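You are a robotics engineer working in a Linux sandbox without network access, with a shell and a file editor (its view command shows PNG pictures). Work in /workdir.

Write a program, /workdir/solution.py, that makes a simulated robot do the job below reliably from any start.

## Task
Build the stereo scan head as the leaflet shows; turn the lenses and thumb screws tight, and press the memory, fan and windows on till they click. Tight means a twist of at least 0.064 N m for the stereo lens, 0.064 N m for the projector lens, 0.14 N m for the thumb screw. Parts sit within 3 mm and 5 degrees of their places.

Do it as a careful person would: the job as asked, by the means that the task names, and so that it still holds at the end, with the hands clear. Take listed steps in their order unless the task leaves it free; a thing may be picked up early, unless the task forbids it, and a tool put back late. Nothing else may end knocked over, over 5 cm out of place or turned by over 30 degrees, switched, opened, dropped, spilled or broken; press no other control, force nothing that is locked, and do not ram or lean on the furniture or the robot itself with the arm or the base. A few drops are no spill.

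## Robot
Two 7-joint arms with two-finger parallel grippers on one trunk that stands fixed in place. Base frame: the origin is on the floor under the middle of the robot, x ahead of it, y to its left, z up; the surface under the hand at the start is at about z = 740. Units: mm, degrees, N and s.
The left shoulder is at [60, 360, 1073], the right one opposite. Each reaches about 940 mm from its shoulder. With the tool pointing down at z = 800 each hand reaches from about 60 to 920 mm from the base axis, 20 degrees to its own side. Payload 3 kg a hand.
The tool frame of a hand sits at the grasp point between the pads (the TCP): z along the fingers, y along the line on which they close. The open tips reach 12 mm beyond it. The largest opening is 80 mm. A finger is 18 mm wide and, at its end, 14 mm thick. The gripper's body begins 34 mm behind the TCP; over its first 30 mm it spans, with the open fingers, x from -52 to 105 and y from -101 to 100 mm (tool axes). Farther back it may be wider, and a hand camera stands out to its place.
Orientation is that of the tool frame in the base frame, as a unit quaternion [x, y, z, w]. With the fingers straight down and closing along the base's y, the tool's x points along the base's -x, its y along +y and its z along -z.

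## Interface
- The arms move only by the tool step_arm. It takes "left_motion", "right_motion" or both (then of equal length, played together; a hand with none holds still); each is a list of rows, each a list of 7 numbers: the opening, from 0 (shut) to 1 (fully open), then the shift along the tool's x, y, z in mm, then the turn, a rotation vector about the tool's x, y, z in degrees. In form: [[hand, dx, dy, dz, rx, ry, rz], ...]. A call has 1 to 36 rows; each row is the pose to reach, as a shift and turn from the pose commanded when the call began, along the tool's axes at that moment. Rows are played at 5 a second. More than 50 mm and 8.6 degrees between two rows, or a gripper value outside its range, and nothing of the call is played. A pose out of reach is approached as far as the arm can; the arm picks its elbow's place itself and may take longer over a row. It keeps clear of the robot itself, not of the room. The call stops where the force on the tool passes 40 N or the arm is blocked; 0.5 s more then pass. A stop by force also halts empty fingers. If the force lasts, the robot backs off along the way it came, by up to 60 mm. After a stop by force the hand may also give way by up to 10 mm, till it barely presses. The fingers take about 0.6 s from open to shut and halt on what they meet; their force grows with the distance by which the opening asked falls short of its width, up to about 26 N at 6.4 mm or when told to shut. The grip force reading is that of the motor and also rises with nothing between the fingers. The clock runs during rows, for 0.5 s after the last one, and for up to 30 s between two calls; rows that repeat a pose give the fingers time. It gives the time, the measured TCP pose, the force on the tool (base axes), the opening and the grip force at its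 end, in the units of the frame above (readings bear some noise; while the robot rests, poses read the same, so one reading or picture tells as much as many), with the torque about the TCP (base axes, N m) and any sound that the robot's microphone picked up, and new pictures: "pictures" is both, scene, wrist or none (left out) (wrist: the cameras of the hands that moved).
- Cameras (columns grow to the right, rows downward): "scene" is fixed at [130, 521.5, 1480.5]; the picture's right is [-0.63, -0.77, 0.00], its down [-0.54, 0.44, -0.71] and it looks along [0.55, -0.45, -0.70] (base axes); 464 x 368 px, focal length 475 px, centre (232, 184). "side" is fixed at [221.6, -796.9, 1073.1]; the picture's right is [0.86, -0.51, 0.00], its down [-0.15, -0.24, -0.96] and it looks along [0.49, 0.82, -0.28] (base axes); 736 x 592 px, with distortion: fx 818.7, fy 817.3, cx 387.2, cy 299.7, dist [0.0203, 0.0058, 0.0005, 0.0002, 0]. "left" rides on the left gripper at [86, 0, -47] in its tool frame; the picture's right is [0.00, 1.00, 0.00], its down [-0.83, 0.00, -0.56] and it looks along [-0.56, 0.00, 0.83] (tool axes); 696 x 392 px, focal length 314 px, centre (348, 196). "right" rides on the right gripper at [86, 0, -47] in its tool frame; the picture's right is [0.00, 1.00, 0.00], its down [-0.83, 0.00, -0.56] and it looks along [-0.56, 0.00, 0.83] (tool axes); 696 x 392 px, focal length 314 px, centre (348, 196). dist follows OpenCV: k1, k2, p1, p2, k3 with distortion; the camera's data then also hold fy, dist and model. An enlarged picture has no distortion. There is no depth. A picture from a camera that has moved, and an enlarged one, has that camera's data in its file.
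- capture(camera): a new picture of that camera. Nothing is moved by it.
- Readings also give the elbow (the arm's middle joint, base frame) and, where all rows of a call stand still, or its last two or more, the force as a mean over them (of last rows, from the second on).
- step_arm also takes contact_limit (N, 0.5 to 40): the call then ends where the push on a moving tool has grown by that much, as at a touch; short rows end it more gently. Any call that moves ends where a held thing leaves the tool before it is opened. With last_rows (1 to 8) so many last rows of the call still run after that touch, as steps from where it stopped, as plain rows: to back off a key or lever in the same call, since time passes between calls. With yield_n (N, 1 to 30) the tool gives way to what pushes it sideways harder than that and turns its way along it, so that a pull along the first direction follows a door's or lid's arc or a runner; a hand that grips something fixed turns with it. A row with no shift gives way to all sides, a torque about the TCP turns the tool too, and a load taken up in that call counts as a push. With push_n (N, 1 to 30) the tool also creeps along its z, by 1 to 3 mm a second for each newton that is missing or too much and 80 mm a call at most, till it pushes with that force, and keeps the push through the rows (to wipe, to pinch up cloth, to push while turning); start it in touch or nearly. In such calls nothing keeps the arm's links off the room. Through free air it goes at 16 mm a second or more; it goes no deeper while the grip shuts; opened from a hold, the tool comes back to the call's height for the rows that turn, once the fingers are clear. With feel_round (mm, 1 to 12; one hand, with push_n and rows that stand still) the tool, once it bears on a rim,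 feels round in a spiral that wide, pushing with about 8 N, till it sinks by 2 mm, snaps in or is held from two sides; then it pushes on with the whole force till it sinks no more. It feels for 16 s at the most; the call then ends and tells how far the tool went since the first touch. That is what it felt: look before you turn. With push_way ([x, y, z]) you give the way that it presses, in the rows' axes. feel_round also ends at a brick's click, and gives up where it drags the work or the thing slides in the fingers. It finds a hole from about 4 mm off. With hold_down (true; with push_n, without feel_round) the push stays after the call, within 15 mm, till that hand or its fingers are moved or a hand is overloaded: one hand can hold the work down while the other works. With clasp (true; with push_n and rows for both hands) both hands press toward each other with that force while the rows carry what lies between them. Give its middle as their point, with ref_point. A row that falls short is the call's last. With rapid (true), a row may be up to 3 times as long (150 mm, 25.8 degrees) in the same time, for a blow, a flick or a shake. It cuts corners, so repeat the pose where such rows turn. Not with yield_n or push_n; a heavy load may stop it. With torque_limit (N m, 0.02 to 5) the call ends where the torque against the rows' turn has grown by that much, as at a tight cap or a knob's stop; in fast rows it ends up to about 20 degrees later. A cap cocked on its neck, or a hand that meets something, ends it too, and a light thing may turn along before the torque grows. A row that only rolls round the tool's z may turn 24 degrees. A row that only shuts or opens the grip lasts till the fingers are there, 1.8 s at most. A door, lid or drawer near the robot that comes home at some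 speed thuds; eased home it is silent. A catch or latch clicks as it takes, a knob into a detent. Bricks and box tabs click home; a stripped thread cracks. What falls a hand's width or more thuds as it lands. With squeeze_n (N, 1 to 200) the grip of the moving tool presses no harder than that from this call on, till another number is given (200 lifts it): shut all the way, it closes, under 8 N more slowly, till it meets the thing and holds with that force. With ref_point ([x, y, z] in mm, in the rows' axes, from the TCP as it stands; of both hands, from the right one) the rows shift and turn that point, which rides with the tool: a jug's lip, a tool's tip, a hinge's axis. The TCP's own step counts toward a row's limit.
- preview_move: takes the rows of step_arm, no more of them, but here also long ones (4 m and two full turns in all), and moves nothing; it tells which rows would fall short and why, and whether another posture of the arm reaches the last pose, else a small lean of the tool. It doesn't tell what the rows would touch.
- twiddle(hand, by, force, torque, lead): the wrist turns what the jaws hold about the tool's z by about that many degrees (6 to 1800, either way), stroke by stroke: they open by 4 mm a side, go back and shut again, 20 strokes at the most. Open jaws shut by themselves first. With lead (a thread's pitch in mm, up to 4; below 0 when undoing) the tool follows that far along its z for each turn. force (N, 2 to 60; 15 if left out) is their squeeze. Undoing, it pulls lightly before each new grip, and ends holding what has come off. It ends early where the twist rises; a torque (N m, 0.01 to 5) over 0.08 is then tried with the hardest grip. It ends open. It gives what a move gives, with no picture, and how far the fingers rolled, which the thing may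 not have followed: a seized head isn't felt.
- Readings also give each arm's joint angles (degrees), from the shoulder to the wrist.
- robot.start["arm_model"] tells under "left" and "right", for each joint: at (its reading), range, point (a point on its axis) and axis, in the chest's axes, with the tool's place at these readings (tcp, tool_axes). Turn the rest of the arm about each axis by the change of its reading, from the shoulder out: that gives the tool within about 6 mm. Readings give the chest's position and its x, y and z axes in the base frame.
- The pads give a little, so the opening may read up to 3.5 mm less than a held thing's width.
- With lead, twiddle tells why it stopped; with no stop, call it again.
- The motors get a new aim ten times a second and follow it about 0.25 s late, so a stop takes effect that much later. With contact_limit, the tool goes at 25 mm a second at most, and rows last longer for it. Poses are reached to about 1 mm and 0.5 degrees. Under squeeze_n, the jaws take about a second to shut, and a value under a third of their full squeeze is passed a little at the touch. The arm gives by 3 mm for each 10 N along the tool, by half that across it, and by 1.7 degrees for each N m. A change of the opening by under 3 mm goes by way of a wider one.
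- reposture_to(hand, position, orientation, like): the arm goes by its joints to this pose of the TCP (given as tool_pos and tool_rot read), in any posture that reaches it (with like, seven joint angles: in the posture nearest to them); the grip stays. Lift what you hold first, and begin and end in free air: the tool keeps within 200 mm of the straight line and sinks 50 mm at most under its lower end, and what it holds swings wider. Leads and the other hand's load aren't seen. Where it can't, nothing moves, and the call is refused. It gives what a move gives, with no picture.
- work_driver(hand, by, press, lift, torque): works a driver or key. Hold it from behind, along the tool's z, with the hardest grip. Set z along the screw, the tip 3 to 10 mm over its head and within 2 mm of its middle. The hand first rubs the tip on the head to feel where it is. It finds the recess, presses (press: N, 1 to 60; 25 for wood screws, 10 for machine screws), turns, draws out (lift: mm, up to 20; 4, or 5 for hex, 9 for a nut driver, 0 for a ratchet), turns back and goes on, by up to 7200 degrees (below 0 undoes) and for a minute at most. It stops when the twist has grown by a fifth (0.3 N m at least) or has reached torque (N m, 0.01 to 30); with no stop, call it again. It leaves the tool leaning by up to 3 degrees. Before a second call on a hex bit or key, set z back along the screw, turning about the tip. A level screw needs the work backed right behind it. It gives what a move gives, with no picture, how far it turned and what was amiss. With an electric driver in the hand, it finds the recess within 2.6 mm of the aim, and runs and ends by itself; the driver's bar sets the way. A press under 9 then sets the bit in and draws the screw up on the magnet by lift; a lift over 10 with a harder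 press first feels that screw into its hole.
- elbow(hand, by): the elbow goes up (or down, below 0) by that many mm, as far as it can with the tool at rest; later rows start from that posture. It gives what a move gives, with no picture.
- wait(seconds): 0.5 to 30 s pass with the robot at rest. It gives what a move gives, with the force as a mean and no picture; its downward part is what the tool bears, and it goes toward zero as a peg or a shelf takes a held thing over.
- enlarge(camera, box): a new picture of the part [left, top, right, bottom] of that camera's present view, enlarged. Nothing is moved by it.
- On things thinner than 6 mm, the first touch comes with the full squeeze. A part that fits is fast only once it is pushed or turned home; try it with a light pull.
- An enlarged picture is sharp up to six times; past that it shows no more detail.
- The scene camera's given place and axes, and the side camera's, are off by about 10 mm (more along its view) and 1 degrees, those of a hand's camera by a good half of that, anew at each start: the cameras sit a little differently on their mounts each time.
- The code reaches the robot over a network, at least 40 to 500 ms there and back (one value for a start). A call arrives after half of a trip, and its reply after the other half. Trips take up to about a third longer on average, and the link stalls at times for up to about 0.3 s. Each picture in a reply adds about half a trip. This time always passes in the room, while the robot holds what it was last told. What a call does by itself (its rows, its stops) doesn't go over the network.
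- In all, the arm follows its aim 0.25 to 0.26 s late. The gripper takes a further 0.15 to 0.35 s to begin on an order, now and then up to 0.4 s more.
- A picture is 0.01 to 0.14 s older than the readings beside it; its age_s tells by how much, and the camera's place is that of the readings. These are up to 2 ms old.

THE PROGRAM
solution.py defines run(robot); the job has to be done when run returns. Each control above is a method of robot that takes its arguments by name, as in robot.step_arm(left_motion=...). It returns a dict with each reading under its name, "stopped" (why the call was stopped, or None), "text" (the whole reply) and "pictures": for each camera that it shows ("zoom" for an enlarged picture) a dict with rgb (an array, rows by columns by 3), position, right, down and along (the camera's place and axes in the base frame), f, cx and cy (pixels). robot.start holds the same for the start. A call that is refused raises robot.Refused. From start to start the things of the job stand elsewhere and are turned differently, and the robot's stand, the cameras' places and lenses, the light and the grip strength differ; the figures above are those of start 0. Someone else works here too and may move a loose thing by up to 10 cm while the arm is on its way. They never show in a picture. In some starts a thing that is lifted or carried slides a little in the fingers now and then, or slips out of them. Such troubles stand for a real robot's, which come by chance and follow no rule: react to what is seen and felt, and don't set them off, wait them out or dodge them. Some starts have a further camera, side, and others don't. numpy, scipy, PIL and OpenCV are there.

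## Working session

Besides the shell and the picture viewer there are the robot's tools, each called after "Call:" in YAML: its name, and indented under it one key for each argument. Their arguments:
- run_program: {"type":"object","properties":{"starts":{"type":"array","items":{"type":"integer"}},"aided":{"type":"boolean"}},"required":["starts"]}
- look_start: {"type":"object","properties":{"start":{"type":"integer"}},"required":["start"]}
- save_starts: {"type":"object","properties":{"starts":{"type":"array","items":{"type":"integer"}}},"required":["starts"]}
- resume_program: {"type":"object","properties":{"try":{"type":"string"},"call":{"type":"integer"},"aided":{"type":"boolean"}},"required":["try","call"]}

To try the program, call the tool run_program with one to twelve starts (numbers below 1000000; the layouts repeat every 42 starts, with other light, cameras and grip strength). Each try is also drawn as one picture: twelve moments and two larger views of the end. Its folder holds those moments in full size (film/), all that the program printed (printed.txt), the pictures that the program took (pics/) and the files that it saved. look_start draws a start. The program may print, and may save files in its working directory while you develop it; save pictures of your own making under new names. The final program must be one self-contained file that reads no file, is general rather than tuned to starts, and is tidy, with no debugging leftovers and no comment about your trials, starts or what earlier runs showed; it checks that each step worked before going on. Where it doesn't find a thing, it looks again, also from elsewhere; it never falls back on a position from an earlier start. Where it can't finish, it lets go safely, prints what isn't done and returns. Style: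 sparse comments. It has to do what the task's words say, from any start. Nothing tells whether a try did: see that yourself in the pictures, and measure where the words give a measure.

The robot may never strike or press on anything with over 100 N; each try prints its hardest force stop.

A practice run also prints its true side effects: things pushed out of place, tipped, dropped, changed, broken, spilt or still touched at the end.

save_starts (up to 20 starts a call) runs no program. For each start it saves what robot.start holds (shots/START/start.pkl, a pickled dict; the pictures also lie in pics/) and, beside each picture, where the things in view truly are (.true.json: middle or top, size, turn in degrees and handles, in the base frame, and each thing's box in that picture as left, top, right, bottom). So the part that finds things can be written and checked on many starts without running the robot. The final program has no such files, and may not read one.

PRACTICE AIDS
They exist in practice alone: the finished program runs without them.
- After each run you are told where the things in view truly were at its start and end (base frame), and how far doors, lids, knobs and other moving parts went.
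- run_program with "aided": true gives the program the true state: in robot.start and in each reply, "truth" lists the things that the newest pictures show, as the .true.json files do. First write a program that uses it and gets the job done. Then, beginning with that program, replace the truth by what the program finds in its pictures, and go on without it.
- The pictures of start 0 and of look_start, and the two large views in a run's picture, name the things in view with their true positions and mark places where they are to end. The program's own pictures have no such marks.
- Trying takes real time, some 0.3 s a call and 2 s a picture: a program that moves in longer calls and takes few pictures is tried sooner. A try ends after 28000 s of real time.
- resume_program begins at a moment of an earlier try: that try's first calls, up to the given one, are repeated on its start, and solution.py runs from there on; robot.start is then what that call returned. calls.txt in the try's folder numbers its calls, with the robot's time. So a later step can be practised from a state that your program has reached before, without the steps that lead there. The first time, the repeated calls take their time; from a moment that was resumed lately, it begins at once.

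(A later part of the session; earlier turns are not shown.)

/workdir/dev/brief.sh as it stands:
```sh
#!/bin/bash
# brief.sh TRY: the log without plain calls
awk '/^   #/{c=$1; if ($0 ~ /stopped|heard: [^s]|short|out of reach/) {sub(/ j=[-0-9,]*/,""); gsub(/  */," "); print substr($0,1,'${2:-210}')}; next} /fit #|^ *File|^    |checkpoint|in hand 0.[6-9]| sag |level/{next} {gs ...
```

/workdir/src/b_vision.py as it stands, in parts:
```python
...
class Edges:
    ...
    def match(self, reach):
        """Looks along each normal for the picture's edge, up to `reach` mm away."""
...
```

```bash
cd /workdir; for s in 43 51; do echo; echo "== $s"; awk '/=== /{printf "\n%s\n", $0} /stopped/{match($0,/stopped.*/); printf "<%s> ", substr($0,RSTART+8,26)} /crack/{printf "CRACK "} /^TRUE/{printf "[%s h%.0f M%s] ", $4, $7, $9}' runs/034_start$s/log.txt; done; grep -m3 TRUE runs/034_start43/log.txt
```

```text
== 43

=== twiddle
[40.00 h-147 M0.01] < the twist at the wrist ro> [-78.00 h-148 M-0.01] 
=== loosen
[-75.00 h-84 M-0.10] [-71.00 h-80 M-0.06] [-67.00 h-76 M-0.14] [-63.00 h-72 M-0.07] [-59.00 h-68 M-0.01] [-55.00 h-63 M-0.03] [-51.00 h-60 M-0.03] [-47.00 h-56 M0.06] [-43.00 h-51 M0.00] [-38.00 h-47 M-0.02] [-35.00 h-43 M0.00] [-31.00 h-39 M0.02] 
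=== creep
[-34.00 h-43 M-0.03] [-39.00 h-47 M-0.01] [-43.00 h-51 M0.00] [-47.00 h-56 M0.00] [-51.00 h-59 M0.01] [-54.00 h-63 M0.03] [-58.00 h-67 M0.02] [-63.00 h-71 M0.03] [-66.00 h-75 M0.03] [-70.00 h-79 M0.08] [-74.00 h-83 M0.09] [-79.00 h-87 M0.10] [-81.00 h-90 M0.50] 
=== plain strokes
[-81.00 h-147 M0.37] [-81.00 h-147 M0.36] 
=== manual strokes
[13.00 h-118 M0.02] [-107.00 h-118 M-0.06] <in row 7 (left hand): the > [-109.00 h0 M0.03] 
=== loosen
[-49.00 h-7 M0.00] 
=== creep
[-55.00 h-4 M-0.01] [-61.00 h-10 M-0.01] [-67.00 h-16 M0.01] [-73.00 h-22 M-0.02] [-79.00 h-28 M-0.01] [-85.00 h-33 M-0.04] [-91.00 h-40 M-0.01] [-97.00 h-45 M0.04] [-103.00 h-52 M0.03] [-109.00 h-58 M0.08] [-115.00 h-63 M0.08] [-121.00 h-69 M0.09] [-127.00 h-75 M0.17] [-132.00 h-81 M0.14] [-137.00 h-87 M0.28] [-141.00 h-93 M0.23] [-145.00 h-99 M0.32] [-145.00 h-105 M0.20] 
=== limit strokes
<in row 7 (left hand): the > [-146.00 h2 M-0.09] <in row 7 (left hand): the > [-146.00 h2 M0.03] <in row 7 (left hand): the > [-146.00 h1 M-0.03] <in row 7 (left hand): the > [-146.00 h2 M-0.05] 
=== plain strokes
[-150.00 h-118 M0.12] [-150.00 h-118 M0.13] [-151.00 h-117 M0.14] [-152.00 h-117 M0.07] [-152.00 h2 M-0.02] 
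=== twiddle
< the twist at the wrist ro> [-152.00 h-0 M0.01] < the twist at the wrist ro> [-152.00 h1 M-0.01] < the twist at the wrist ro> [-152.00 h2 M0.03] 
== 51

=== twiddle
[36.00 h-145 M-0.01] < the twist at the wrist ro> [-83.00 h-147 M0.01] 
=== loosen
[-80.00 h-82 M-0.06] [-76.00 h-78 M-0.09] [-72.00 h-74 M-0.10] [-68.00 h-70 M-0.10] [-64.00 h-66 M-0.06] [-60.00 h-62 M0.00] [-56.00 h-58 M0.00] [-52.00 h-54 M0.01] [-48.00 h-50 M0.01] [-44.00 h-46 M0.00] [-40.00 h-42 M-0.02] [-36.00 h-37 M0.02] 
=== creep
[-39.00 h-41 M-0.01] [-44.00 h-45 M-0.03] [-48.00 h-49 M-0.04] [-52.00 h-53 M-0.04] [-56.00 h-58 M0.02] [-60.00 h-62 M0.03] [-63.00 h-65 M0.02] [-67.00 h-69 M0.10] [-72.00 h-74 M0.07] [-76.00 h-78 M0.08] [-80.00 h-81 M0.06] [-84.00 h-86 M0.12] [-86.00 h-89 M0.41] 
=== plain strokes
[-86.00 h-145 M0.26] [-86.00 h-146 M0.23] 
=== manual strokes
[-58.00 h-116 M0.00] [-177.00 h-116 M-0.03] <in row 7 (left hand): the > [-179.00 h2 M0.00] 
=== loosen
[-119.00 h-6 M0.02] 
=== creep
[-125.00 h-2 M0.03] [-131.00 h-8 M0.05] [-138.00 h-14 M-0.01] [-143.00 h-20 M0.03] [-150.00 h-26 M0.01] [-156.00 h-32 M-0.03] [-162.00 h-38 M0.00] [-168.00 h-44 M0.00] [-174.00 h-50 M0.00] [-180.00 h-56 M0.06] [174.00 h-62 M0.06] [168.00 h-68 M0.06] [162.00 h-74 M0.12] [158.00 h-80 M0.19] [158.00 h-86 M0.10] [157.00 h-92 M0.10] [157.00 h-98 M0.00] [157.00 h-104 M0.09] 
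=== limit strokes
<in row 7 (left hand): the > [157.00 h-1 M0.11] <in row 7 (left hand): the > [157.00 h-2 M0.03] <in row 7 (left hand): the > [157.00 h-2 M0.21] <in row 7 (left hand): the > [174.00 h-3 M0.02] 
=== plain strokes
[155.00 h-116 M0.08] [155.00 h-116 M0.07] [154.00 h-116 M0.04] [153.00 h-116 M0.01] [153.00 h4 M-0.01] 
=== twiddle
< the twist at the wrist ro> [153.00 h-5 M0.01] [151.00 h-122 M-0.01] < the twist at the wrist ro> [151.00 h-7 M0.02] TRUE stereo lens 40.00 801.00 hand -147.26 M 0.01
TRUE stereo lens -78.00 801.00 hand -147.73 M -0.01
TRUE stereo lens -75.00 801.00 hand -83.68 M -0.10
```

```bash
cd /workdir; dev/brief.sh 031_start45 | head -40 | cut -c1-230; grep -n -B14 "LOST the camera" runs/031_start45/log.txt | sed -e 's/ j=[-0-9,]*//' -e 's/  */ /g' | cut -c1-260; grep -h "twiddle.*stopped" runs/0{25,29,30}_*/log.txt | grep -v "torque asked" | sed -e 's/.*stopped//' | cut -c1-200 | sort | uniq -c
```

```text
#36 board / processor board final left 6.02 [-11.35 0. 16.38] (([9.87, 1.63, 0. ]), -80.63011870929952) 7 33.60 None
#52  left [-0.28 0.32] 0.09 0.85
#52 heat sink / heat sink final left 3.88 [-0. 0. 25.5] (([-0., 0., 0.]), -112.1943075938341) 7 28 None
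#69  left [ 0.37 -0.51] 0.09 0.91
#69 memory / memory module final left 7.02 [-0. -0. 22.] (([ 0., -0., 0.]), -2.0910517486438596) 7 3 None
#87  pressed [-0.05 -0.02 4. ]
#88  pressed [-0.06 0.28 -0.4 ]
#91  left [-0.25 -1.17] 0.37 0.93
#91 fan / fan final left 4.19 [-0. 0. 16.] (([ 0., -0., 0.]), -70.28504019665615) 7 32.70 None
#110  left [ 0.68 -0.06] 0.41 0.84
#110 projector / pattern projector final right 1.72 [ 0. -0. 25.] (([-0., 0., 0.]), 98.34394921054087) 7 42 None
#128  left [ 0.41 -0.33] 0.57 0.90
#128 left camera / camera module final left 1.27 [-0. 0. 25.] (([ 0., -0., 0.]), -105.71536475894821) 7 30 None
#151  left [-0.08 -0.48] 0.26 0.90
#151 right camera / camera module final right 1.17 [ 0. -0. 25.] (([ 0., -0., 0.]), 88.49605676201098) 7 30 None
 #164 step_arm r 17 t=365 p=[ 659.7 -158. 882.8] F=[ 0.1 1.3 -0.7] w=0.0 heard: thud, thud | stopped in row 11 (right hand): the held thing left the tool; the commanded pose is now the measured one
#164 LOST the camera module has left the fingers
#241 Traceback (most recent call last):
#241 <run_path>.Lost: the camera module has left the fingers
#241 
#241 During handling of the above exception, another exception occurred:
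#241 
#241 Traceback (most recent call last):
#241 <run_path>.Trouble: the camera module is nowhere to be seen
#241 
198-right camera / camera module final right 1.17 [ 0. -0. 25.] (array([ 0., -0., 0.]), 88.49605676201098) 7 30 None
199- #153 step_arm l 16 t=342 p=[ 479. 432.3 1028.8] F=[-0.2 -0.3 0.8] w=37.5 
200- #154 step_arm r 26 t=348 p=[ 561.3 -262.7 808.6] F=[ 0.4 0.1 -0.7] w=44.5 
201- fit #155 ['CAMERA'] moved [-0.12 0.35 -0. ] [ 0. -0. -0.47] support 0.87 1.00
202- #156 step_arm r 10 {'contact_limit': 8} t=351 p=[ 561.3 -261.6 766.9] F=[-0.8 0.2 -0.6] w=44.5 
203- #157 step_arm r 4 t=353 p=[ 561. -262.6 764.3] F=[-1.2 0.5 -0.2] w=44.5 
204- #158 step_arm r 4 t=354 p=[ 561. -262.6 764.3] F=[-0.3 -0.3 -0.6] w=44.5 
205- #159 step_arm r 4 t=356 p=[ 561.1 -262.7 765.6] F=[-0.1 -0.2 -0.4] w=44.5 
206- #160 step_arm r 4 t=358 p=[ 560.2 -262. 765.1] F=[-0.2 -0.5 -0.4] w=44.5 
207- #161 step_arm r 3 t=359 p=[ 559.9 -261.7 765.1] F=[-0.8 0.3 0.4] w=29.1 
208- fit #162 ['CAMERA'] moved [ 0.07 -0.22 -0.23] [-0.33 -0.81 -0.22] support 0.91 0.84
209- in hand 0.91
210- #163 step_arm r 7 t=362 p=[ 559.9 -262.3 789.9] F=[ 0.6 -0.6 -0.6] w=29.1 
211- #164 step_arm r 17 t=365 p=[ 659.7 -158. 882.8] F=[ 0.1 1.3 -0.7] w=0.0 heard: thud, thud | stopped in row 11 (right hand): the held thing left the tool; the commanded pose is now the measured one
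212:LOST the camera module has left the fingers
      1 : it turns too hard, or the strokes slip, at about 0.17 N m
      1 : it turns too hard, or the strokes slip, at about 0.21 N m
      1 : it turns too hard, or the strokes slip, at about 0.22 N m
      1 : the force on the tool passed its limit at 40 N (the readings are from after the stop); the commanded pose is now the measured one | fingers rolled: 0.0 | strokes: 0
      1 : the grip shut on nothing
     19 : the jaws are shut, and hold nothing
```

View /workdir/runs/031_start45/film.png

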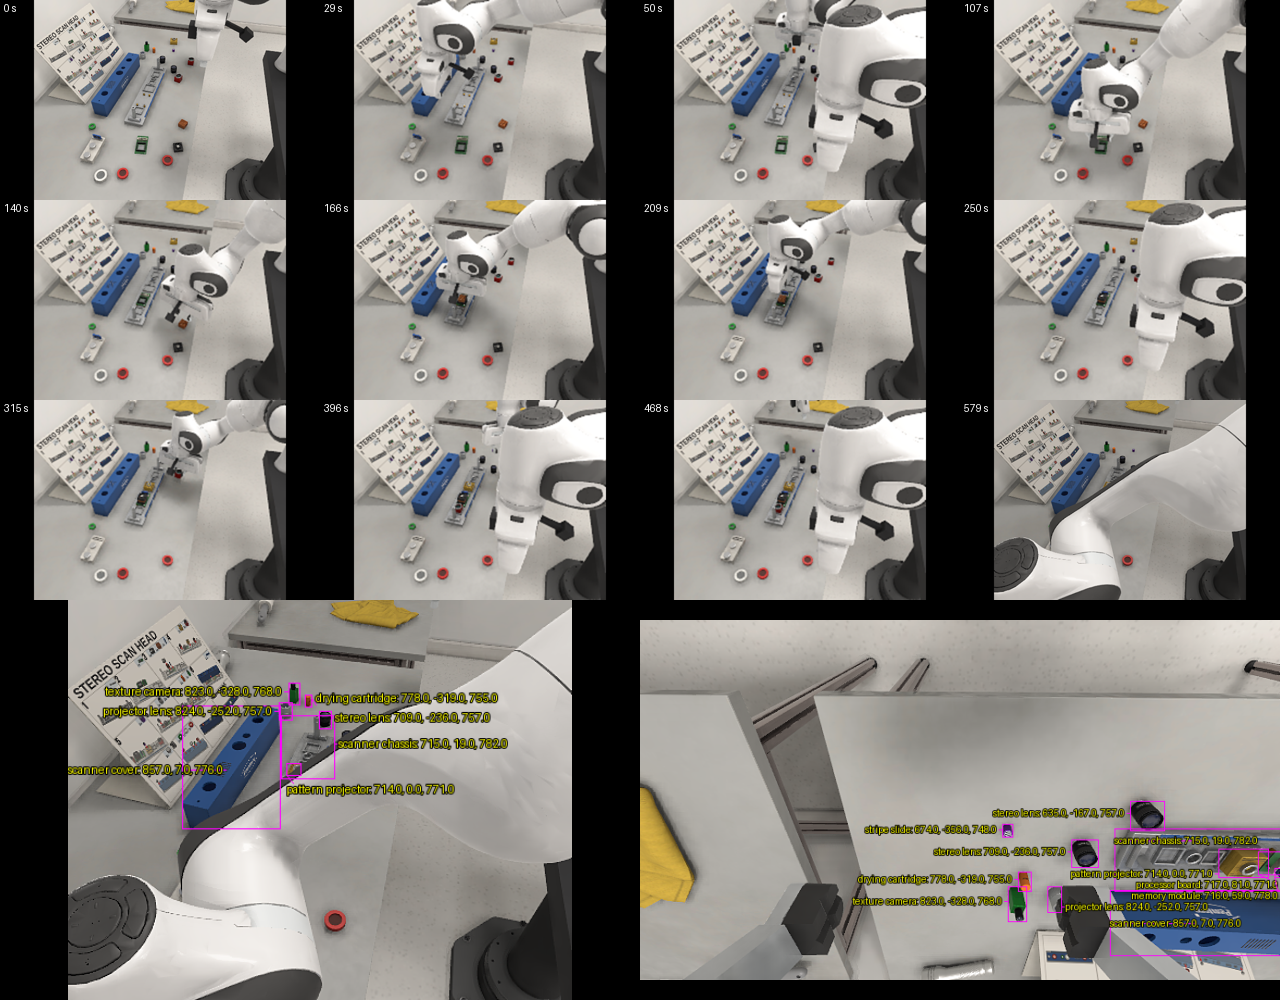

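```bash
cd /workdir; for f in runs/0{24,25,29,31}_start*/log.txt; do grep -A3 "left the tool" $f | sed -e 's/ j=[-0-9,]*//' -e 's/  */ /g' | awk -v f=${f:5:12} '/left the tool/{match($0,/p=\[[^]]*\]/); p=substr($0,RSTART,RLENGTH); match($0,/heard: [a-z, ]*/); h=(RSTART?substr($0,RSTART,RLENGTH):""); match($0,/stopped in row [0-9]+/); r=substr($0,RSTART+11,RLENGTH-11); printf "%s %s rows %s %s %s %s ", f, $1, $4, r, p, h} /LOST/{print $0}'; done 2>/dev/null | cut -c1-170; echo; grep -h "SLID" runs/0{29,31}_start*/log.txt | wc -l;  for f in runs/0{29,31}_start*/log.txt; do grep -H -E "SLID|REGRIP" $f | cut -c6-100; done
```

```text
024_start1/l #195 rows 7 row 7 p=[ 545.1 -342.4 791.8]  LOST the camera module has left the fingers
024_start5/l #143 rows 15 row 11 p=[ 642.9 -147.2 821. ]  LOST the pattern projector has left the fingers
025_start2/l #131 rows 7 row 7 p=[ 615. -391.6 790.4]  LOST the pattern projector has left the fingers
025_start2/l #233 rows 14 row 11 p=[ 719.3 -108.8 862.9]  LOST the projector lens has left the fingers
025_start3/l #86 rows 15 row 11 p=[746.4 135.7 851.3] heard: thud  LOST the memory module has left the fingers
025_start4/l #388 rows 14 row 9 p=[758. 250. 894.7]  LOST the thumb screw has left the fingers
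025_start5/l #44 rows 17 row 16 p=[684.2 70.5 846.5]  LOST the processor board has left the fingers
025_start6/l #59 rows 10 row 3 p=[581.9 210.6 823.4]  LOST the heat sink has left the fingers
025_start6/l #352 rows 7 row 7 p=[834.5 -86.1 835.1]  LOST the cover has left the fingers
029_start13/ #125 rows 7 row 7 p=[ 573.4 -400.8 790.5]  LOST the pattern projector has left the fingers
029_start13/ #222 rows 24 row 24 p=[ 660. -104.9 822.6]  LOST the camera module has left the fingers
031_start42/ #544 rows 16 row 12 p=[492.2 308.2 998.1] heard: thud  LOST the thumb screw has left the fingers
031_start43/ #321 rows 19 row 14 p=[ 662.5 -152.1 882.6] heard: thud  LOST the camera module has left the fingers
031_start43/ #344 rows 16 row 11 p=[ 662.1 -145.6 882.9]  LOST the camera module has left the fingers
031_start45/ #164 rows 17 row 11 p=[ 659.7 -158. 882.8] heard: thud, thud  LOST the camera module has left the fingers
031_start46/ #388 rows 19 row 12 p=[ 699.7 -165. 893. ] heard: thud  LOST the drying cartridge has left the fingers
031_start49/ #410 rows 7 row 7 p=[ 647.6 -298.4 797.6]  LOST the stereo lens has left the fingers
031_start49/ #531 rows 7 row 7 p=[812. -57.6 835.2]  LOST the cover has left the fingers
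031_start49/ #550 rows 12 row 7 p=[758.7 -41.8 934.1]  LOST the cover has left the fingers
031_start49/ #568 rows 7 row 7 p=[802.4 -58.9 842.5]  LOST the cover has left the fingers

141
029_start10/log.txt:   SLID 1.33 0.98
029_start10/log.txt:      fit #253 ['SLIDE'] moved [ 0.07 -0.12 -0.  ] [0. 0. 0.] support 0.87 
029_start10/log.txt:      fit #255 ['SLIDE'] moved [-0.28 -0.07 -0.  ] [ 0.  0. -0.] support 0.
029_start10/log.txt:      fit #259 ['SLIDE'] moved [ 0.32 -0.13 -0.23] [-0.35 -2.44 -0.02] supp
029_start10/log.txt:      fit #262 ['SLIDE'] moved [-0.   -0.03  0.13] [ 0. -0. -0.] support 0.
029_start10/log.txt:      fit #275 ['SLIDE'] moved [-0.61  0.26 -0.  ] [-0. -0. -0.] support 0.
029_start10/log.txt:REGRIP the cover has slid in the fingers
029_start10/log.txt:   SLID 1.29 0.16
029_start10/log.txt:   SLID 2.22 0.52
029_start11/log.txt:      fit #175 ['SLIDE'] moved [ 0.34 -0.31 -0.  ] [-0.  0. -0.] support 0.
029_start11/log.txt:      fit #177 ['SLIDE'] moved [ 0.02 -0.07 -0.  ] [-0.  0.  0.] support 0.
029_start11/log.txt:      fit #181 ['SLIDE'] moved [0.52 0.52 0.24] [-0.85 -2.4   0.04] support
029_start11/log.txt:      fit #184 ['SLIDE'] moved [-0.   -0.01 -0.  ] [ 0. -0.  0.] support 0.
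029_start11/log.txt:      fit #199 ['SLIDE'] moved [-0.23  1.26  0.  ] [-0. -0.  0.] support 0.
029_start11/log.txt:   SLID 21.16 0.68
029_start11/log.txt:REGRIP the texture camera has slid in the fingers
029_start11/log.txt:   SLID 2.31 0.86
029_start12/log.txt:      fit #177 ['SLIDE'] moved [-0.07 -0.18 -0.  ] [0. 0. 0.] support 0.87 
029_start12/log.txt:      fit #179 ['SLIDE'] moved [-0.33 -0.04 -0.  ] [0. 0. 0.] support 0.86 
029_start12/log.txt:      fit #184 ['SLIDE'] moved [-0.29 -0.01 -0.09] [-0.06 -0.66 -0.03] supp
029_start12/log.txt:      fit #187 ['SLIDE'] moved [ 0.  -0.  -0.1] [-0. -0. -0.] support 0.88 
029_start12/log.txt:      fit #196 ['SLIDE'] moved [-0.37  0.4  -0.  ] [-0. -0. -0.] support 0.
029_start13/log.txt:   SLID 13.76 0.91
029_start13/log.txt:REGRIP the left camera has slid in the fingers
029_start13/log.txt:      fit #275 ['SLIDE'] moved [ 0.02  0.54 -0.  ] [0. 0. 0.] support 0.88 
029_start13/log.txt:      fit #277 ['SLIDE'] moved [ 0.09 -0.01 -0.  ] [ 0. -0. -0.] support 0.
029_start13/log.txt:      fit #281 ['SLIDE'] moved [-0.19 -0.42 -0.12] [-0.49 -0.27  0.06] supp
029_start13/log.txt:      fit #284 ['SLIDE'] moved [ 0.01  0.03 -0.04] [-0. -0. -0.] support 0.
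029_start13/log.txt:      fit #293 ['SLIDE'] moved [-0.45  0.08 -0.  ] [-0. -0.  0.] support 0.
029_start13/log.txt:   SLID 5.16 0.89
029_start14/log.txt:      fit #219 ['SLIDE'] moved [-0.51  0.55 -0.  ] [ 0.  0. -0.] support 0.
029_start14/log.txt:      fit #221 ['SLIDE'] moved [-0.11 -0.19 -0.  ] [ 0.  0. -0.] support 0.
029_start14/log.txt:      fit #224 ['SLIDE'] moved [-0.14  0.04  0.2 ] [-0.27 -2.1   0.  ] supp
029_start14/log.txt:      fit #227 ['SLIDE'] moved [-0.01 -0.03 -0.11] [ 0. -0.  0.] support 0.
029_start14/log.txt:      fit #237 ['SLIDE'] moved [-0.62  0.81  0.  ] [-0. -0.  0.] support 0.
029_start15/log.txt:      fit #199 ['SLIDE'] moved [ 0.14  0.28 -0.  ] [ 0. -0. -0.] support 0.
029_start15/log.txt:      fit #203 ['SLIDE'] moved [0.46 0.08 0.02] [-0.81 -1.05 -0.04] support
029_start15/log.txt:      fit #206 ['SLIDE'] moved [-0.01 -0.02  0.19] [ 0. -0.  0.] support 0.
029_start15/log.txt:      fit #213 ['SLIDE'] moved [-0.06  0.51  0.  ] [0. 0. 0.] support 0.94 
029_start15/log.txt:      fit #216 ['SLIDE'] moved [-0.22  0.26 -0.  ] [-0.  0.  0.] support 0.
029_start15/log.txt:      fit #221 ['SLIDE'] moved [-0.01 -0.22  0.29] [-0.    1.56 -0.08] supp
029_start15/log.txt:      fit #224 ['SLIDE'] moved [ 0.   -0.02  0.02] [ 0. -0. -0.] support 0.
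029_start15/log.txt:      fit #233 ['SLIDE'] moved [-0.04 -0.13 -0.  ] [-0.  0.  0.] support 0.
029_start15/log.txt:      fit #236 ['SLIDE'] moved [ 0.15 -0.1   0.  ] [-0. -0.  0.] support 0.
029_start15/log.txt:      fit #239 ['SLIDE'] moved [0.43 0.14 0.91] [-0.34 -0.86 -0.06] support
029_start15/log.txt:      fit #242 ['SLIDE'] moved [-0.   -0.02  0.21] [ 0. -0.  0.] support 0.
029_start15/log.txt:      fit #249 ['SLIDE'] moved [-0.17  0.4   0.  ] [ 0. -0.  0.] support 0.
029_start16/log.txt:      fit #189 ['SLIDE'] moved [-0.46  0.25 -0.  ] [ 0. -0. -0.] support 0.
029_start16/log.txt:      fit #192 ['SLIDE'] moved [-1.64  0.58 -1.22] [-0.76 -3.02  0.  ] supp
029_start16/log.txt:      fit #195 ['SLIDE'] moved [ 0.01 -0.    0.14] [ 0. -0.  0.] support 0.
029_start16/log.txt:      fit #210 ['SLIDE'] moved [-0.66  0.36  0.  ] [0. 0. 0.] support 0.91 
029_start17/log.txt:      fit #178 ['SLIDE'] moved [-0.28 -0.37 -0.  ] [ 0.  0. -0.] support 0.
029_start17/log.txt:      fit #182 ['SLIDE'] moved [0.22 0.04 0.42] [-0.7  -2.11 -0.  ] support
029_start17/log.txt:      fit #185 ['SLIDE'] moved [-0.01 -0.01 -0.05] [ 0. -0. -0.] support 0.
029_start17/log.txt:      fit #197 ['SLIDE'] moved [-0.37  0.27  0.  ] [-0. -0.  0.] support 0.
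029_start18/log.txt:      fit #204 ['SLIDE'] moved [ 0.1  -0.15 -0.  ] [0. 0. 0.] support 0.87 
029_start18/log.txt:      fit #206 ['SLIDE'] moved [-0.05 -0.11 -0.  ] [0. 0. 0.] support 0.86 
029_start18/log.txt:      fit #212 ['SLIDE'] moved [ 0.59 -0.1   0.5 ] [-1.31 -2.11  0.01] supp
029_start18/log.txt:      fit #215 ['SLIDE'] moved [0.02 0.01 0.36] [-0.  0.  0.] support 0.91 
029_start18/log.txt:      fit #232 ['SLIDE'] moved [-0.16  0.21 -0.  ] [-0. -0. -0.] support 0.
029_start18/log.txt:      fit #234 ['SLIDE'] moved [0.34 0.14 0.  ] [-0.  0. -0.] support 0.93 
029_start18/log.txt:      fit #237 ['SLIDE'] moved [-0.4   0.02  0.79] [-0.63  0.16 -0.03] supp
029_start18/log.txt:      fit #240 ['SLIDE'] moved [ 0.   -0.   -0.13] [-0. -0.  0.] support 0.
029_start18/log.txt:      fit #253 ['SLIDE'] moved [-0.15  0.01  0.  ] [-0.  0.  0.] support 0.
029_start18/log.txt:      fit #256 ['SLIDE'] moved [ 0.14  0.21 -0.  ] [-0.  0. -0.] support 0.
029_start18/log.txt:      fit #261 ['SLIDE'] moved [ 0.09  0.2  -0.27] [-0.55  2.45 -0.  ] supp
029_start18/log.txt:      fit #264 ['SLIDE'] moved [ 0.   -0.01 -0.05] [0. 0. 0.] support 0.94 
029_start18/log.txt:      fit #279 ['SLIDE'] moved [-0.38 -0.1  -0.  ] [-0.  0.  0.] support 0.
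029_start19/log.txt:   SLID 1.23 0.85
029_start19/log.txt:   SLID 2.61 0.85
029_start19/log.txt:      fit #216 ['SLIDE'] moved [-0.44  0.1  -0.  ] [0. 0. 0.] support 0.90 
029_start19/log.txt:      fit #218 ['SLIDE'] moved [-0.16  0.17 -0.  ] [ 0. -0. -0.] support 0.
029_start19/log.txt:      fit #221 ['SLIDE'] moved [ 0.28 -0.16  0.48] [-0.15 -0.44 -0.  ] supp
029_start19/log.txt:      fit #224 ['SLIDE'] moved [ 0.   -0.01 -0.03] [-0. -0. -0.] support 0.
029_start19/log.txt:      fit #233 ['SLIDE'] moved [-0.13  0.16  0.  ] [-0. -0. -0.] support 0.
031_start42/log.txt:      fit #205 ['SLIDE'] moved [ 0.36  0.36 -0.  ] [ 0. -0. -0.] support 0.
031_start42/log.txt:      fit #207 ['SLIDE'] moved [ 0.5  -0.33 -0.  ] [ 0. -0.  0.] support 0.
031_start42/log.txt:      fit #212 ['SLIDE'] moved [-0.14 -0.55 -0.32] [-0.75 -1.76 -0.03] supp
031_start42/log.txt:      fit #215 ['SLIDE'] moved [-0.   -0.01 -0.11] [0. 0. 0.] support 0.90 
031_start42/log.txt:      fit #230 ['SLIDE'] moved [-0.39 -0.42 -0.  ] [-0. -0.  0.] support 0.
031_start42/log.txt:   SLID 2.72 0.49
031_start42/log.txt:REGRIP the cover is not where it was
031_start43/log.txt:   SLID 1.32 0.69
031_start43/log.txt:REGRIP the board does not go in
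031_start43/log.txt:REGRIP the board does not go in
031_start43/log.txt:REGRIP the chassis is not where it was
031_start43/log.txt:      fit #400 ['SLIDE'] moved [ 0.18  0.22 -0.  ] [0. 0. 0.] support 0.85 
031_start43/log.txt:      fit #402 ['SLIDE'] moved [-0.49 -0.26 -0.  ] [0. 0. 0.] support 0.84 
031_start43/log.txt:      fit #405 ['SLIDE'] moved [-0.45 -0.04 -0.72] [ 0.53 -2.33 -0.01] supp
031_start43/log.txt:      fit #408 ['SLIDE'] moved [ 0.   -0.02 -0.04] [ 0.  0. -0.] support 0.
031_start43/log.txt:      fit #418 ['SLIDE'] moved [-0.23 -0.14 -0.  ] [-0. -0. -0.] support 0.
031_start43/log.txt:   SLID 3.07 0.70
031_start43/log.txt:   SLID 2.25 0.88
031_start44/log.txt:      fit #195 ['SLIDE'] moved [ 0.03 -0.31 -0.  ] [-0. -0.  0.] support 0.
031_start44/log.txt:      fit #197 ['SLIDE'] moved [ 0.05  0.33 -0.  ] [ 0. -0.  0.] support 0.
031_start44/log.txt:      fit #201 ['SLIDE'] moved [-1.46  0.61 -0.92] [-0.46 -2.73  0.01] supp
031_start44/log.txt:      fit #204 ['SLIDE'] moved [-0.    0.01 -0.11] [-0. -0.  0.] support 0.
031_start44/log.txt:      fit #216 ['SLIDE'] moved [-0.56  0.45  0.  ] [-0.  0. -0.] support 0.
031_start46/log.txt:      fit #202 ['SLIDE'] moved [-0.35  0.09 -0.  ] [ 0.  0. -0.] support 0.
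031_start46/log.txt:      fit #204 ['SLIDE'] moved [-0.09 -0.03 -0.  ] [ 0.  0. -0.] support 0.
031_start46/log.txt:      fit #210 ['SLIDE'] moved [-0.58  0.43 -0.89] [ 0.43 -0.5  -0.  ] supp
031_start46/log.txt:      fit #213 ['SLIDE'] moved [-0.01 -0.01 -0.3 ] [-0. -0. -0.] support 0.
031_start46/log.txt:      fit #224 ['SLIDE'] moved [-0.43  0.49 -0.  ] [ 0. -0. -0.] support 0.
031_start46/log.txt:   SLID 1.40 0.87
031_start46/log.txt:   SLID 1.45 0.76
031_start47/log.txt:      fit #184 ['SLIDE'] moved [ 0.22 -0.34 -0.  ] [ 0. -0.  0.] support 0.
031_start47/log.txt:      fit #186 ['SLIDE'] moved [-0.19 -0.21 -0.  ] [ 0. -0. -0.] support 0.
031_start47/log.txt:      fit #190 ['SLIDE'] moved [0.41 0.16 0.79] [-0.44 -0.3  -0.07] support
031_start47/log.txt:      fit #193 ['SLIDE'] moved [-0.01 -0.01 -0.01] [ 0. -0.  0.] support 0.
031_start47/log.txt:      fit #201 ['SLIDE'] moved [-0.16  0.88 -0.  ] [ 0. -0. -0.] support 0.
031_start47/log.txt:      fit #203 ['SLIDE'] moved [-0.07 -0.28  0.  ] [ 0. -0.  0.] support 0.
031_start47/log.txt:      fit #210 ['SLIDE'] moved [0.76 0.01 0.91] [-0.66 -1.19 -0.14] support
031_start47/log.txt:      fit #213 ['SLIDE'] moved [ 0.01  0.01 -0.01] [-0.  0.  0.] support 0.
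031_start47/log.txt:      fit #224 ['SLIDE'] moved [-0.05  0.51  0.  ] [ 0. -0.  0.] support 0.
031_start47/log.txt:      fit #226 ['SLIDE'] moved [0.09 0.21 0.  ] [ 0. -0.  0.] support 0.90 
031_start47/log.txt:      fit #230 ['SLIDE'] moved [ 0.63 -0.05  1.02] [-1.3  -0.78 -0.1 ] supp
031_start47/log.txt:      fit #233 ['SLIDE'] moved [ 0.    0.01 -0.11] [-0.  0. -0.] support 0.
031_start47/log.txt:      fit #246 ['SLIDE'] moved [0.56 0.   0.  ] [ 0. -0. -0.] support 0.90 
031_start47/log.txt:      fit #248 ['SLIDE'] moved [-0.18  0.2   0.  ] [ 0. -0.  0.] support 0.
031_start47/log.txt:      fit #251 ['SLIDE'] moved [0.01 0.36 1.21] [-0.23  0.97 -0.17] support
031_start47/log.txt:      fit #254 ['SLIDE'] moved [ 0.   0.  -0.1] [-0.  0.  0.] support 0.73 
031_start47/log.txt:      fit #263 ['SLIDE'] moved [-0.5  -0.06  0.  ] [-0. -0. -0.] support 0.
031_start48/log.txt:   SLID 1.98 0.81
031_start48/log.txt:      fit #190 ['SLIDE'] moved [-0.51 -0.01 -0.  ] [0. 0. 0.] support 0.85 
031_start48/log.txt:      fit #194 ['SLIDE'] moved [-0.47 -0.27 -0.73] [-0.44 -2.18 -0.03] supp
031_start48/log.txt:      fit #197 ['SLIDE'] moved [-0.01 -0.01 -0.22] [-0. -0. -0.] support 0.
031_start48/log.txt:      fit #208 ['SLIDE'] moved [-0.32  0.01 -0.  ] [-0. -0.  0.] support 0.
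031_start48/log.txt:   SLID 2.43 0.89
031_start49/log.txt:   SLID 1.72 0.68
031_start49/log.txt:REGRIP the chassis is not where it was
031_start49/log.txt:      fit #251 ['SLIDE'] moved [-0.43  0.19 -0.  ] [0. 0. 0.] support 0.89 
031_start49/log.txt:      fit #253 ['SLIDE'] moved [-0.12  0.42 -0.  ] [ 0. -0.  0.] support 0.
031_start49/log.txt:      fit #258 ['SLIDE'] moved [0. 0. 0.] [-0. -0.  0.] support 0.00 0.00
031_start49/log.txt:      fit #277 ['SLIDE'] moved [-0.62  0.3   0.  ] [0. 0. 0.] support 0.92 
031_start49/log.txt:      fit #280 ['SLIDE'] moved [ 0.26  0.39 -0.  ] [0. 0. 0.] support 0.92 
031_start49/log.txt:      fit #289 ['SLIDE'] moved [-0.51  0.19  0.79] [0.2  1.52 0.02] support
031_start49/log.txt:      fit #292 ['SLIDE'] moved [ 0.   -0.04 -0.2 ] [0. 0. 0.] support 0.86 
031_start49/log.txt:      fit #304 ['SLIDE'] moved [ 0.34  0.12 -0.  ] [0. 0. 0.] support 0.92 
031_start49/log.txt:   SLID 3.38 0.73
031_start50/log.txt:      fit #182 ['SLIDE'] moved [ 0.13 -0.02 -0.  ] [-0.  0. -0.] support 0.
031_start50/log.txt:      fit #184 ['SLIDE'] moved [-0.19 -0.1  -0.  ] [-0.  0. -0.] support 0.
031_start50/log.txt:      fit #187 ['SLIDE'] moved [ 0.12  0.63 -0.48] [ 0.52 -1.96  0.02] supp
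031_start50/log.txt:      fit #190 ['SLIDE'] moved [ 0.01 -0.01  0.24] [0. 0. 0.] support 0.85 
031_start50/log.txt:      fit #197 ['SLIDE'] moved [-0.27  0.28 -0.  ] [-0. -0.  0.] support 0.
031_start51/log.txt:      fit #207 ['SLIDE'] moved [ 0.09  0.12 -0.  ] [ 0.  0. -0.] support 0.
031_start51/log.txt:      fit #209 ['SLIDE'] moved [ 0.04  0.03 -0.  ] [ 0. -0. -0.] support 0.
031_start51/log.txt:      fit #212 ['SLIDE'] moved [ 0.05 -0.06  0.17] [-0.4  -0.4  -0.01] supp
031_start51/log.txt:      fit #215 ['SLIDE'] moved [ 0.   -0.    0.23] [-0. -0. -0.] support 0.
031_start51/log.txt:      fit #223 ['SLIDE'] moved [-0.54 -0.12 -0.  ] [-0. -0.  0.] support 0.
```

```bash
cd /workdir; sed -n '/checkpoint survey/,/checkpoint board/p' runs/031_start43/log.txt | sed -e 's/ j=[-0-9,]*//' -e 's/  */ /g' -e 's/step_arm //' -e 's/array//' | grep -v -E "^ #[0-9]+ . 4 t" | cut -c1-175 | head -64
```

```text
== checkpoint survey call 36
board / processor board final left 7.95 [-11.35 0. 16.38] (([10. , -0.08, 0. ]), -90.44051946524911) 7 33.60 None
 #37 l 27 t=97 p=[650.7 319.3 800.8] F=[ 0.2 -0.5 -0.1] w=48.0 
 fit #38 ['BOARD'] moved [0.37 0.23 0. ] [ 0. -0. 0.03] support 0.89 1.00
 #39 l 10 {'contact_limit': 8} t=100 p=[649.1 317.8 755.2] F=[0.1 0.7 0.8] w=48.0 
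 #42 l 3 t=104 p=[649.5 318.7 756.9] F=[ 0. 0.2 -0.3] w=32.8 
 fit #43 ['BOARD'] moved [ 0.01 -0.46 0.77] [-0.2 -1.22 -0.06] support 0.88 0.41
 in hand 0.88
 #44 l 7 t=106 p=[649.6 318.2 780.5] F=[ 0. 0.5 -0.1] w=32.8 
 #45 l 18 t=110 p=[691.8 97.6 823.3] F=[ 0.1 0.1 -0.4] w=32.7 
 fit #46 ['BOARD'] moved [0.01 0.04 0.38] [ 0. 0. -0.] support 0.71 0.41
 sag 0.32 0.71
 fit #47 ['CHASSIS'] moved [-0.19 -0.19 -0. ] [ 0. -0. 0.] support 0.78 0.21
 #48 l 7 {'contact_limit': 6} t=114 p=[690.4 96. 791.8] F=[ 0.7 -0.5 0.6] w=32.7 
 #50 l 15 {'push_n': 4, 'yield_n': 1.5} t=118 p=[691.1 96.2 784.9] F=[ 0.7 -0.3 2.9] w=32.7 
 level [0.45 0.11 3.33] [-0.04 -1.64 0.07]
 fit #51 ['BOARD'] moved [-0.01 0.03 -0.15] [ 0. 0. -0.] support 0.73 0.41
 sag 0.16 0.73
 #52 l 6 {'push_n': 7, 'yield_n': 1.5} t=121 p=[691.1 96.2 784.4] F=[-1.9 -1. 6.8] w=32.7 
 level [0.59 0.12 2.93] [-0.05 -2.13 0.15]
 #53 l 4 {'push_n': 6, 'feel_round': 2} t=137 p=[684.7 96.9 783.3] F=[ 4.4 -2.8 5. ] w=32.7 the left tool went since the first touch: [-6.6, 0.6, -0.9]
 level [-0.55 -6.06 1.73] [-0.11 -1.64 1.13]
 fit #54 ['BOARD'] moved [0. 0.06 0.08] [ 0. 0. -0.] support 0.69 0.40
 SLID 1.32 0.69
 level [-0.55 -6.06 0.41] [-0.11 -1.64 1.13]
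 #55 l 5 t=139 p=[681.7 97.9 792.7] F=[-0.7 0.3 -1.2] w=32.7 
 #56 l 5 t=141 p=[691.4 96.1 825.1] F=[-0.3 -0.4 -0.4] w=32.7 
 fit #57 ['BOARD'] moved [-0. 0.05 -0.03] [ 0. 0. -0.] support 0.64 0.39
 sag 0.03 0.64
 fit #58 ['CHASSIS'] moved [ 0.18 -0.39 -0. ] [-0. -0. 0.] support 0.40 0.20
 #59 l 7 {'contact_limit': 6} t=144 p=[688.3 96.6 792.3] F=[ 0.9 -0.6 -1. ] w=32.7 
 #67 l 15 {'push_n': 4, 'yield_n': 1.5} t=157 p=[687.8 96.8 790.4] F=[1.4 0. 3.9] w=32.7 
 level [0.3 0.04 7.5 ] [ 0.18 -1.57 -0.28]
 fit #68 ['BOARD'] moved [-0. 0.05 0.03] [ 0. 0. -0.] support 0.71 0.40
 sag -0.03 0.71
 #69 l 6 {'push_n': 7, 'yield_n': 1.5} t=159 p=[688.1 96.6 790.1] F=[0.8 0.7 6.3] w=32.7 
 level [0.57 0.36 7.24] [ 0.33 -1.74 -0.37]
 #70 l 4 {'push_n': 6, 'feel_round': 3} t=165 p=[683.4 96.8 784.2] F=[ 0.7 -0.3 -0.4] w=32.7 the left tool went since the first touch: [-4.6, 0.1, -5.8] | stopped in row 4 (le
 level [-0.35 -4.16 1.02] [-0.36 -0.17 1.56]
 fit #71 ['BOARD'] moved [0.01 0.05 0.37] [ 0. 0. -0.] support 0.67 0.39
 sag -0.36 0.67
 #72 l 5 t=167 p=[682.8 96.3 796.6] F=[ 0. -0.1 -0.3] w=32.7 
 #73 l 5 t=169 p=[691. 97.2 823.8] F=[ 0.7 -0.4 -0.7] w=32.7 
 fit #74 ['BOARD'] moved [0. 0.05 0.18] [ 0. 0. -0.] support 0.66 0.40
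 sag -0.18 0.66
 fit #75 ['CHASSIS'] moved [-0.13 -0.45 -0. ] [-0. -0. 0.] support 0.39 0.21
 #76 l 7 {'contact_limit': 6} t=172 p=[688.3 96.5 792.1] F=[ 1.1 -0.1 -0.4] w=32.7 
 #81 l 15 {'push_n': 4, 'yield_n': 1.5} t=180 p=[688.7 96.7 790.3] F=[-0.2 -0.4 2.8] w=32.7 
 level [0.68 0.98 7.35] [ 0.1 -1.32 -0.27]
 fit #82 ['BOARD'] moved [0.02 0.05 0.35] [ 0. 0. -0.] support 0.72 0.39
 sag -0.35 0.72
 #83 l 6 {'push_n': 7, 'yield_n': 1.5} t=183 p=[688.7 97.1 789.7] F=[ 2.1 -0.3 6.7] w=32.7 
 level [0.53 1.05 6.92] [ 0.39 -2.14 -0.46]
 #84 l 4 {'push_n': 6, 'feel_round': 4} t=192 p=[683.1 96.7 783.9] F=[-0.2 -0.1 0.2] w=32.7 the left tool went since the first touch: [-5.4, -0.4, -5.6] | stopped in row 4 (le
 level [ 0.23 -4.31 0.83] [-0.13 -0.75 1.62]
 fit #85 ['BOARD'] moved [-0. 0.05 -0. ] [ 0. 0. -0.] support 0.71 0.39
 sag 0.00 0.71
 #86 l 5 t=194 p=[683.5 97.1 795.6] F=[-0.2 0. -0.5] w=32.7 
REGRIP the board does not go in
 #87 l 19 t=198 p=[650.1 318.1 789.2] F=[-0.6 0.7 -0.5] w=32.7 
 fit #88 ['BOARD'] moved [ 0.01 -0. 0.19] [ 0. 0. -0.] support 0.73 0.40
 sag -0.19 0.73
 #89 l 8 {'contact_limit': 4} t=201 p=[650.4 318.4 761.4] F=[0.4 0. 0. ] w=32.7 
 #90 l 10 {'push_n': 3} t=204 p=[650.4 318. 759.6] F=[-0.8 1. 2.8] w=32.7 
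```

```bash
cd /workdir; cat > dev/ins.py <<'E'
import re,sys,glob,collections
S=collections.defaultdict(list)
for pat in sys.argv[1:]:
  for f in sorted(glob.glob(f'/workdir/runs/{pat}_start*/log.txt')):
    cur=None; seq=''
    for l in open(f):
        m=re.match(r'(.+) / .+ (final|handover|relay) ',l)
        if m: cur=m[1]
        if "'yield_n'" in l and "'push_n': 4" in l: seq+='a'
        elif "'yield_n'" in l and "'push_n': 7" in l: seq+='b'
        elif 'feel_round' in l: seq+='F'
        if l.startswith('== checkpoint') and cur and l.split(' call')[0].endswith(cur):
            S[cur].append((f.split('/')[-2],seq)); seq=''
for k,v in S.items(): print(k, len(v), [(a[2:].replace('_start','/'),b) for a,b in v if b!='a'])
E
python3 dev/ins.py 025 029 031; python3 dev/stats.py 031 | cut -c1-200 | head -50
```

```text
board 29 [('1/43', 'abFabFabFabFabFabFa'), ('1/49', 'abFabFa')]
heat sink 29 [('1/44', 'ab')]
memory 28 [('5/1', 'ab')]
fan 28 []
projector 28 []
left camera 28 [('5/9', 'ab'), ('9/16', 'abF'), ('1/43', 'abFa'), ('1/46', 'abF')]
right camera 27 []
slide 27 [('9/15', 'aaa'), ('9/18', 'aaa'), ('1/47', 'aaaa'), ('1/49', 'aa')]
projector lens 26 [('5/8', 'ab'), ('9/16', 'abF')]
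left lens 25 []
right lens 25 []
cartridge 25 [('1/42', 'aa'), ('1/44', 'aa')]
texture camera 25 []
cover 24 []
left screw 21 [('9/10', 'abF')]
right screw 16 []
left red window 16 []
white window 16 [('1/49', 'abF')]
green window 16 []
right red window 16 []
processor board    n=15 cost max 9.5 feel 8 approach 0.83 0.86 0.87 | hand 0.73 0.83 0.84 | sag 0.57 0.57 0.58 | left 0.79 0.80 0.82 |
heat sink          n=10 cost max 5.1 feel 0 approach 0.82 0.83 0.85 | hand 0.79 0.79 0.89 | sag 0.77 0.79 0.81 | left 0.74 0.78 0.80 |
memory module      n=10 cost max 11.6 feel 0 approach 0.83 0.86 0.87 | hand 0.90 0.91 0.92 | sag 0.82 0.82 0.83 | left 0.86 0.91 0.91 |
fan                n=10 cost max 4.5 feel 0 approach 0.78 0.82 0.82 | hand 0.71 0.80 0.83 | sag 0.67 0.69 0.76 | left 0.74 0.84 0.84 |
pattern projector  n=10 cost max 2.3 feel 0 approach 0.77 0.84 0.84 | hand 0.75 0.75 0.75 | sag 0.74 0.77 0.78 | left 0.82 0.83 0.85 |
camera module      n=25 cost max 6.0 feel 2 approach 0.79 0.82 0.82 | hand 0.84 0.85 0.85 | sag 0.77 0.80 0.83 | left 0.78 0.81 0.85 |
stripe slide       n=21 cost max 8.7 feel 0 approach 0.83 0.84 0.84 | hand 0.00 0.76 0.83 | sag 0.73 0.78 0.80 | left 0.90 0.90 0.90 |
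projector lens     n=10 cost max 5.4 feel 0 approach 0.66 0.67 0.70 | hand 0.68 0.70 0.70 | sag 0.67 0.68 0.71 | left 0.76 0.78 0.79 |
stereo lens        n=20 cost max 2.2 feel 0 approach 0.72 0.73 0.73 | hand 0.77 0.77 0.78 | sag 0.70 0.74 0.75 | left 0.39 0.76 0.80 |
drying cartridge   n=14 cost max 6.5 feel 0 approach 0.76 0.77 0.81 | hand 0.00 0.00 0.78 | sag 0.76 0.79 0.80 | left 0.00 0.00 0.91 |
texture camera     n=10 cost max 3.2 feel 0 approach 0.81 0.83 0.84 | hand 0.88 0.90 0.90 | sag 0.84 0.88 0.88 | left 0.79 0.82 0.82 |
cover              n=21 cost max 6.9 feel 0 approach 0.68 0.69 0.73 | hand 0.79 0.79 0.81 | sag 0.81 0.81 0.81 | left 0.77 0.79 0.80 |
thumb screw        n=17 cost max 8.2 feel 0 approach 0.57 0.60 0.62 | hand 0.72 0.75 0.76 | sag 0.49 0.56 0.63 | left 0.71 0.74 0.74 |
red window         n= 6 cost max 6.3 feel 0 approach 0.90 0.91 0.93 | hand 0.93 0.93 0.93 | sag 0.85 0.86 0.88 | left 0.88 0.89 0.90 |
white window       n= 3 cost max 6.0 feel 1 approach 0.95 0.95 0.96 | hand 0.90 0.91 0.92 | sag 0.72 0.75 0.78 | left 0.91 0.94 0.95 |
green window       n= 3 cost max 7.9 feel 0 approach 0.89 0.90 0.91 | hand 0.84 0.91 0.92 | sag 0.82 0.84 0.87 | left 0.91 0.91 0.93 |
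```

```bash
cd /workdir; f() { sed -n "/checkpoint $2/,/checkpoint $3/p" runs/$1/log.txt | sed -e 's/ j=[-0-9,]*//' -e 's/  */ /g' -e 's/step_arm //' -e 's/array//' ; }; f 031_start42 "right lens" cartridge | grep -v -E "^ #[0-9]+ . " | cut -c1-150; echo; f 031_start47 "right camera" slide | grep -E "final|relay|stripes|left \[|level" | cut -c1-150; echo;  f 031_start49 survey board | grep -E "final|level|feel|CHASSIS|yield|reloc" | cut -c1-170
```

```text
== checkpoint right lens call 365
cartridge / drying cartridge final right 2.14 [-0.48 0.48 32.74] (([-3.54, 3.54, 0. ]), 45.00000004242028) 7 16 None
 fit #367 ['CARTRIDGE'] moved [-0.1 0.4 -0. ] [ 0. 0. -0.] support 0.82 1.00
 fit #370 ['CARTRIDGE'] moved [-1.36 0.73 0.24] [1.21 1.71 0. ] support 0.83 0.61
 in hand 0.83
 fit #373 ['CARTRIDGE'] moved [-0.04 -0.04 0.06] [ 0. -0. 0.] support 0.79 0.54
 sag -0.06 0.79
 fit #374 ['CHASSIS'] moved [-0.11 0.23 -0. ] [-0. 0. -0.] support 0.84 0.10
 level [0.24 0.27 0.1 ] [ 0.07 0.32 -0.04]
 fit #383 ['CARTRIDGE'] moved [-0. 0. 0.] [0. 0. 0.] support 0.00 0.00
 left [ 0.17 -0.3 ] 0 0.00
cartridge / drying cartridge final right 2.52 [-0.92 0.92 31.38] (([-9.91, 1.3 , 0. ]), 82.5188535006903) 7 16 None
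 fit #385 ['CARTRIDGE'] moved [-0.13 -0.04 -0. ] [ 0. -0. 0.] support 0.93 0.65
 fit #390 ['CARTRIDGE'] moved [-0. -0. 0.] [ 0. 0. -0.] support 0.00 0.00
 in hand 0.00
 fit #393 ['CHASSIS'] moved [-0.03 0.14 -0. ] [ 0. 0. -0.] support 0.83 0.10
 level [ 0.63 0.64 -0.1 ] [-0.06 0.17 -0.07]
 fit #400 ['CARTRIDGE'] moved [-0.08 -0.42 -0. ] [-0. 0. 0.] support 0.93 0.17
 left [ 0.57 -0.49] 0 0.93
== checkpoint cartridge call 400

slide / stripe slide final right 7.03 [-0.68 0.39 20.24] (([-4.33, 2.5 , 0. ]), 59.99999998860648) 7 14 None
slide / stripe slide final right 6.94 [ 0.68 -0.39 20.24] (([ 3.43, -3.64, 0. ]), 43.33341511273158) 7 14 None
 stripes 3.01
 level [-0.24 0.64 0.2 ] [ 0.02 -0.21 -0.04]
 left [-0.37 1.44] 3.51 0.90
slide / stripe slide final right 8.66 [ 1.47 -0.85 20.88] (([ 9.1 , -4.14, 0. ]), 65.51301835962254) 7 14 None
 stripes 5.36
 level [-0.6 -0.22 -0.29] [ 0.3 0.14 -0.16]
 left [-0.56 0.03] 5.87 0.90
slide / stripe slide final right 8.27 [ 1.47 -0.85 20.88] (([ 8.92, -4.52, 0. ]), 63.12145157921108) 7 14 None
 stripes 3.31
 level [-1.15 0.3 -0.3 ] [ 0.19 -0.21 0.04]
 left [-0.59 0.3 ] 4.47 0.90
slide / stripe slide final right 8.38 [ 1.47 -0.85 20.88] (([ 9.03, -4.3 , 0. ]), 64.52654598659274) 7 14 None
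 stripes -2.80
 level [-0.02 0.26 -0.1 ] [ 0.21 -0.12 -0.19]
 left [-0.6 -0.26] 1.94 0.90

board / processor board final left 5.97 [-11.35 0. 16.38] (([ 9.99, -0.41, 0. ]), -92.32917718717806) 7 33.60 None
 fit #48 ['CHASSIS'] moved [-0.64 -0.13 -0. ] [-0. -0. -0.] support 0.83 0.21
 #54 l 15 {'push_n': 4, 'yield_n': 1.5} t=128 p=[656. 61.8 785.1] F=[-1.1 2.4 5.1] w=32.5 
 level [ 0.62 -0.41 4.1 ] [-0.47 -1.5 -0.39]
 #56 l 6 {'push_n': 7, 'yield_n': 1.5} t=131 p=[656.1 61.9 784.9] F=[-1.3 0.5 7. ] w=32.5 
 level [ 0.61 -0.32 3.95] [-0.42 -1.75 -0.56]
 #57 l 4 {'push_n': 6, 'feel_round': 2} t=134 p=[655. 62. 784.9] F=[ 0.8 -0.4 -0.6] w=32.5 the left tool went since the first touch: [-1.2, 0.0, -0.1] | stopped in row 4 
 level [ 0.36 -1.09 3.98] [ 0.19 -1.88 0.04]
 fit #62 ['CHASSIS'] moved [ 0.14 0.4 -0. ] [-0. -0. 0.] support 0.84 0.21
 #65 l 15 {'push_n': 4, 'yield_n': 1.5} t=146 p=[655.9 62.5 785.3] F=[-2.8 -0.2 4.3] w=32.5 
 level [0. 0.25 4.21] [-0.21 -1.03 0.16]
 #67 l 6 {'push_n': 7, 'yield_n': 1.5} t=149 p=[655.9 62.5 784.9] F=[-1.5 0.5 8.7] w=32.5 
 level [0.1 0.29 3.87] [-0.08 -1.36 0.15]
 #68 l 4 {'push_n': 6, 'feel_round': 3} t=161 p=[647.9 62.1 783.9] F=[ 0.2 -4.6 3.6] w=32.5 the left tool went since the first touch: [-8.0, -0.4, -1.0]
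 level [-1.01 -7.15 2.76] [ 0.09 -0.79 2.51]
 level [-1.01 -7.15 1.04] [ 0.09 -0.79 2.51]
 fit #73 ['CHASSIS'] moved [-0.2 -0.34 0. ] [-0. 0. 0.] support 0.34 0.17
 fit #85 ['CHASSIS'] moved [-0.01 -0.62 -0. ] [ 0. -0. 0.45] support 0.68 0.89
relocate 0.68 [-3.99 -6.62] 1.93
board / processor board final left 5.97 [-11.35 0. 16.38] (([ 9.99, -0.4 , 0. ]), -92.26816636371349) 7 33.60 None
 fit #99 ['CHASSIS'] moved [-0.36 -0.12 -0. ] [-0. -0. -0.] support 0.83 0.21
 #111 l 15 {'push_n': 4, 'yield_n': 1.5} t=240 p=[646.5 64.2 781.3] F=[ 1. -1.1 3. ] w=32.9 
 level [ 0.62 -0.12 0.05] [ 0.15 -0.23 -0.24]
```

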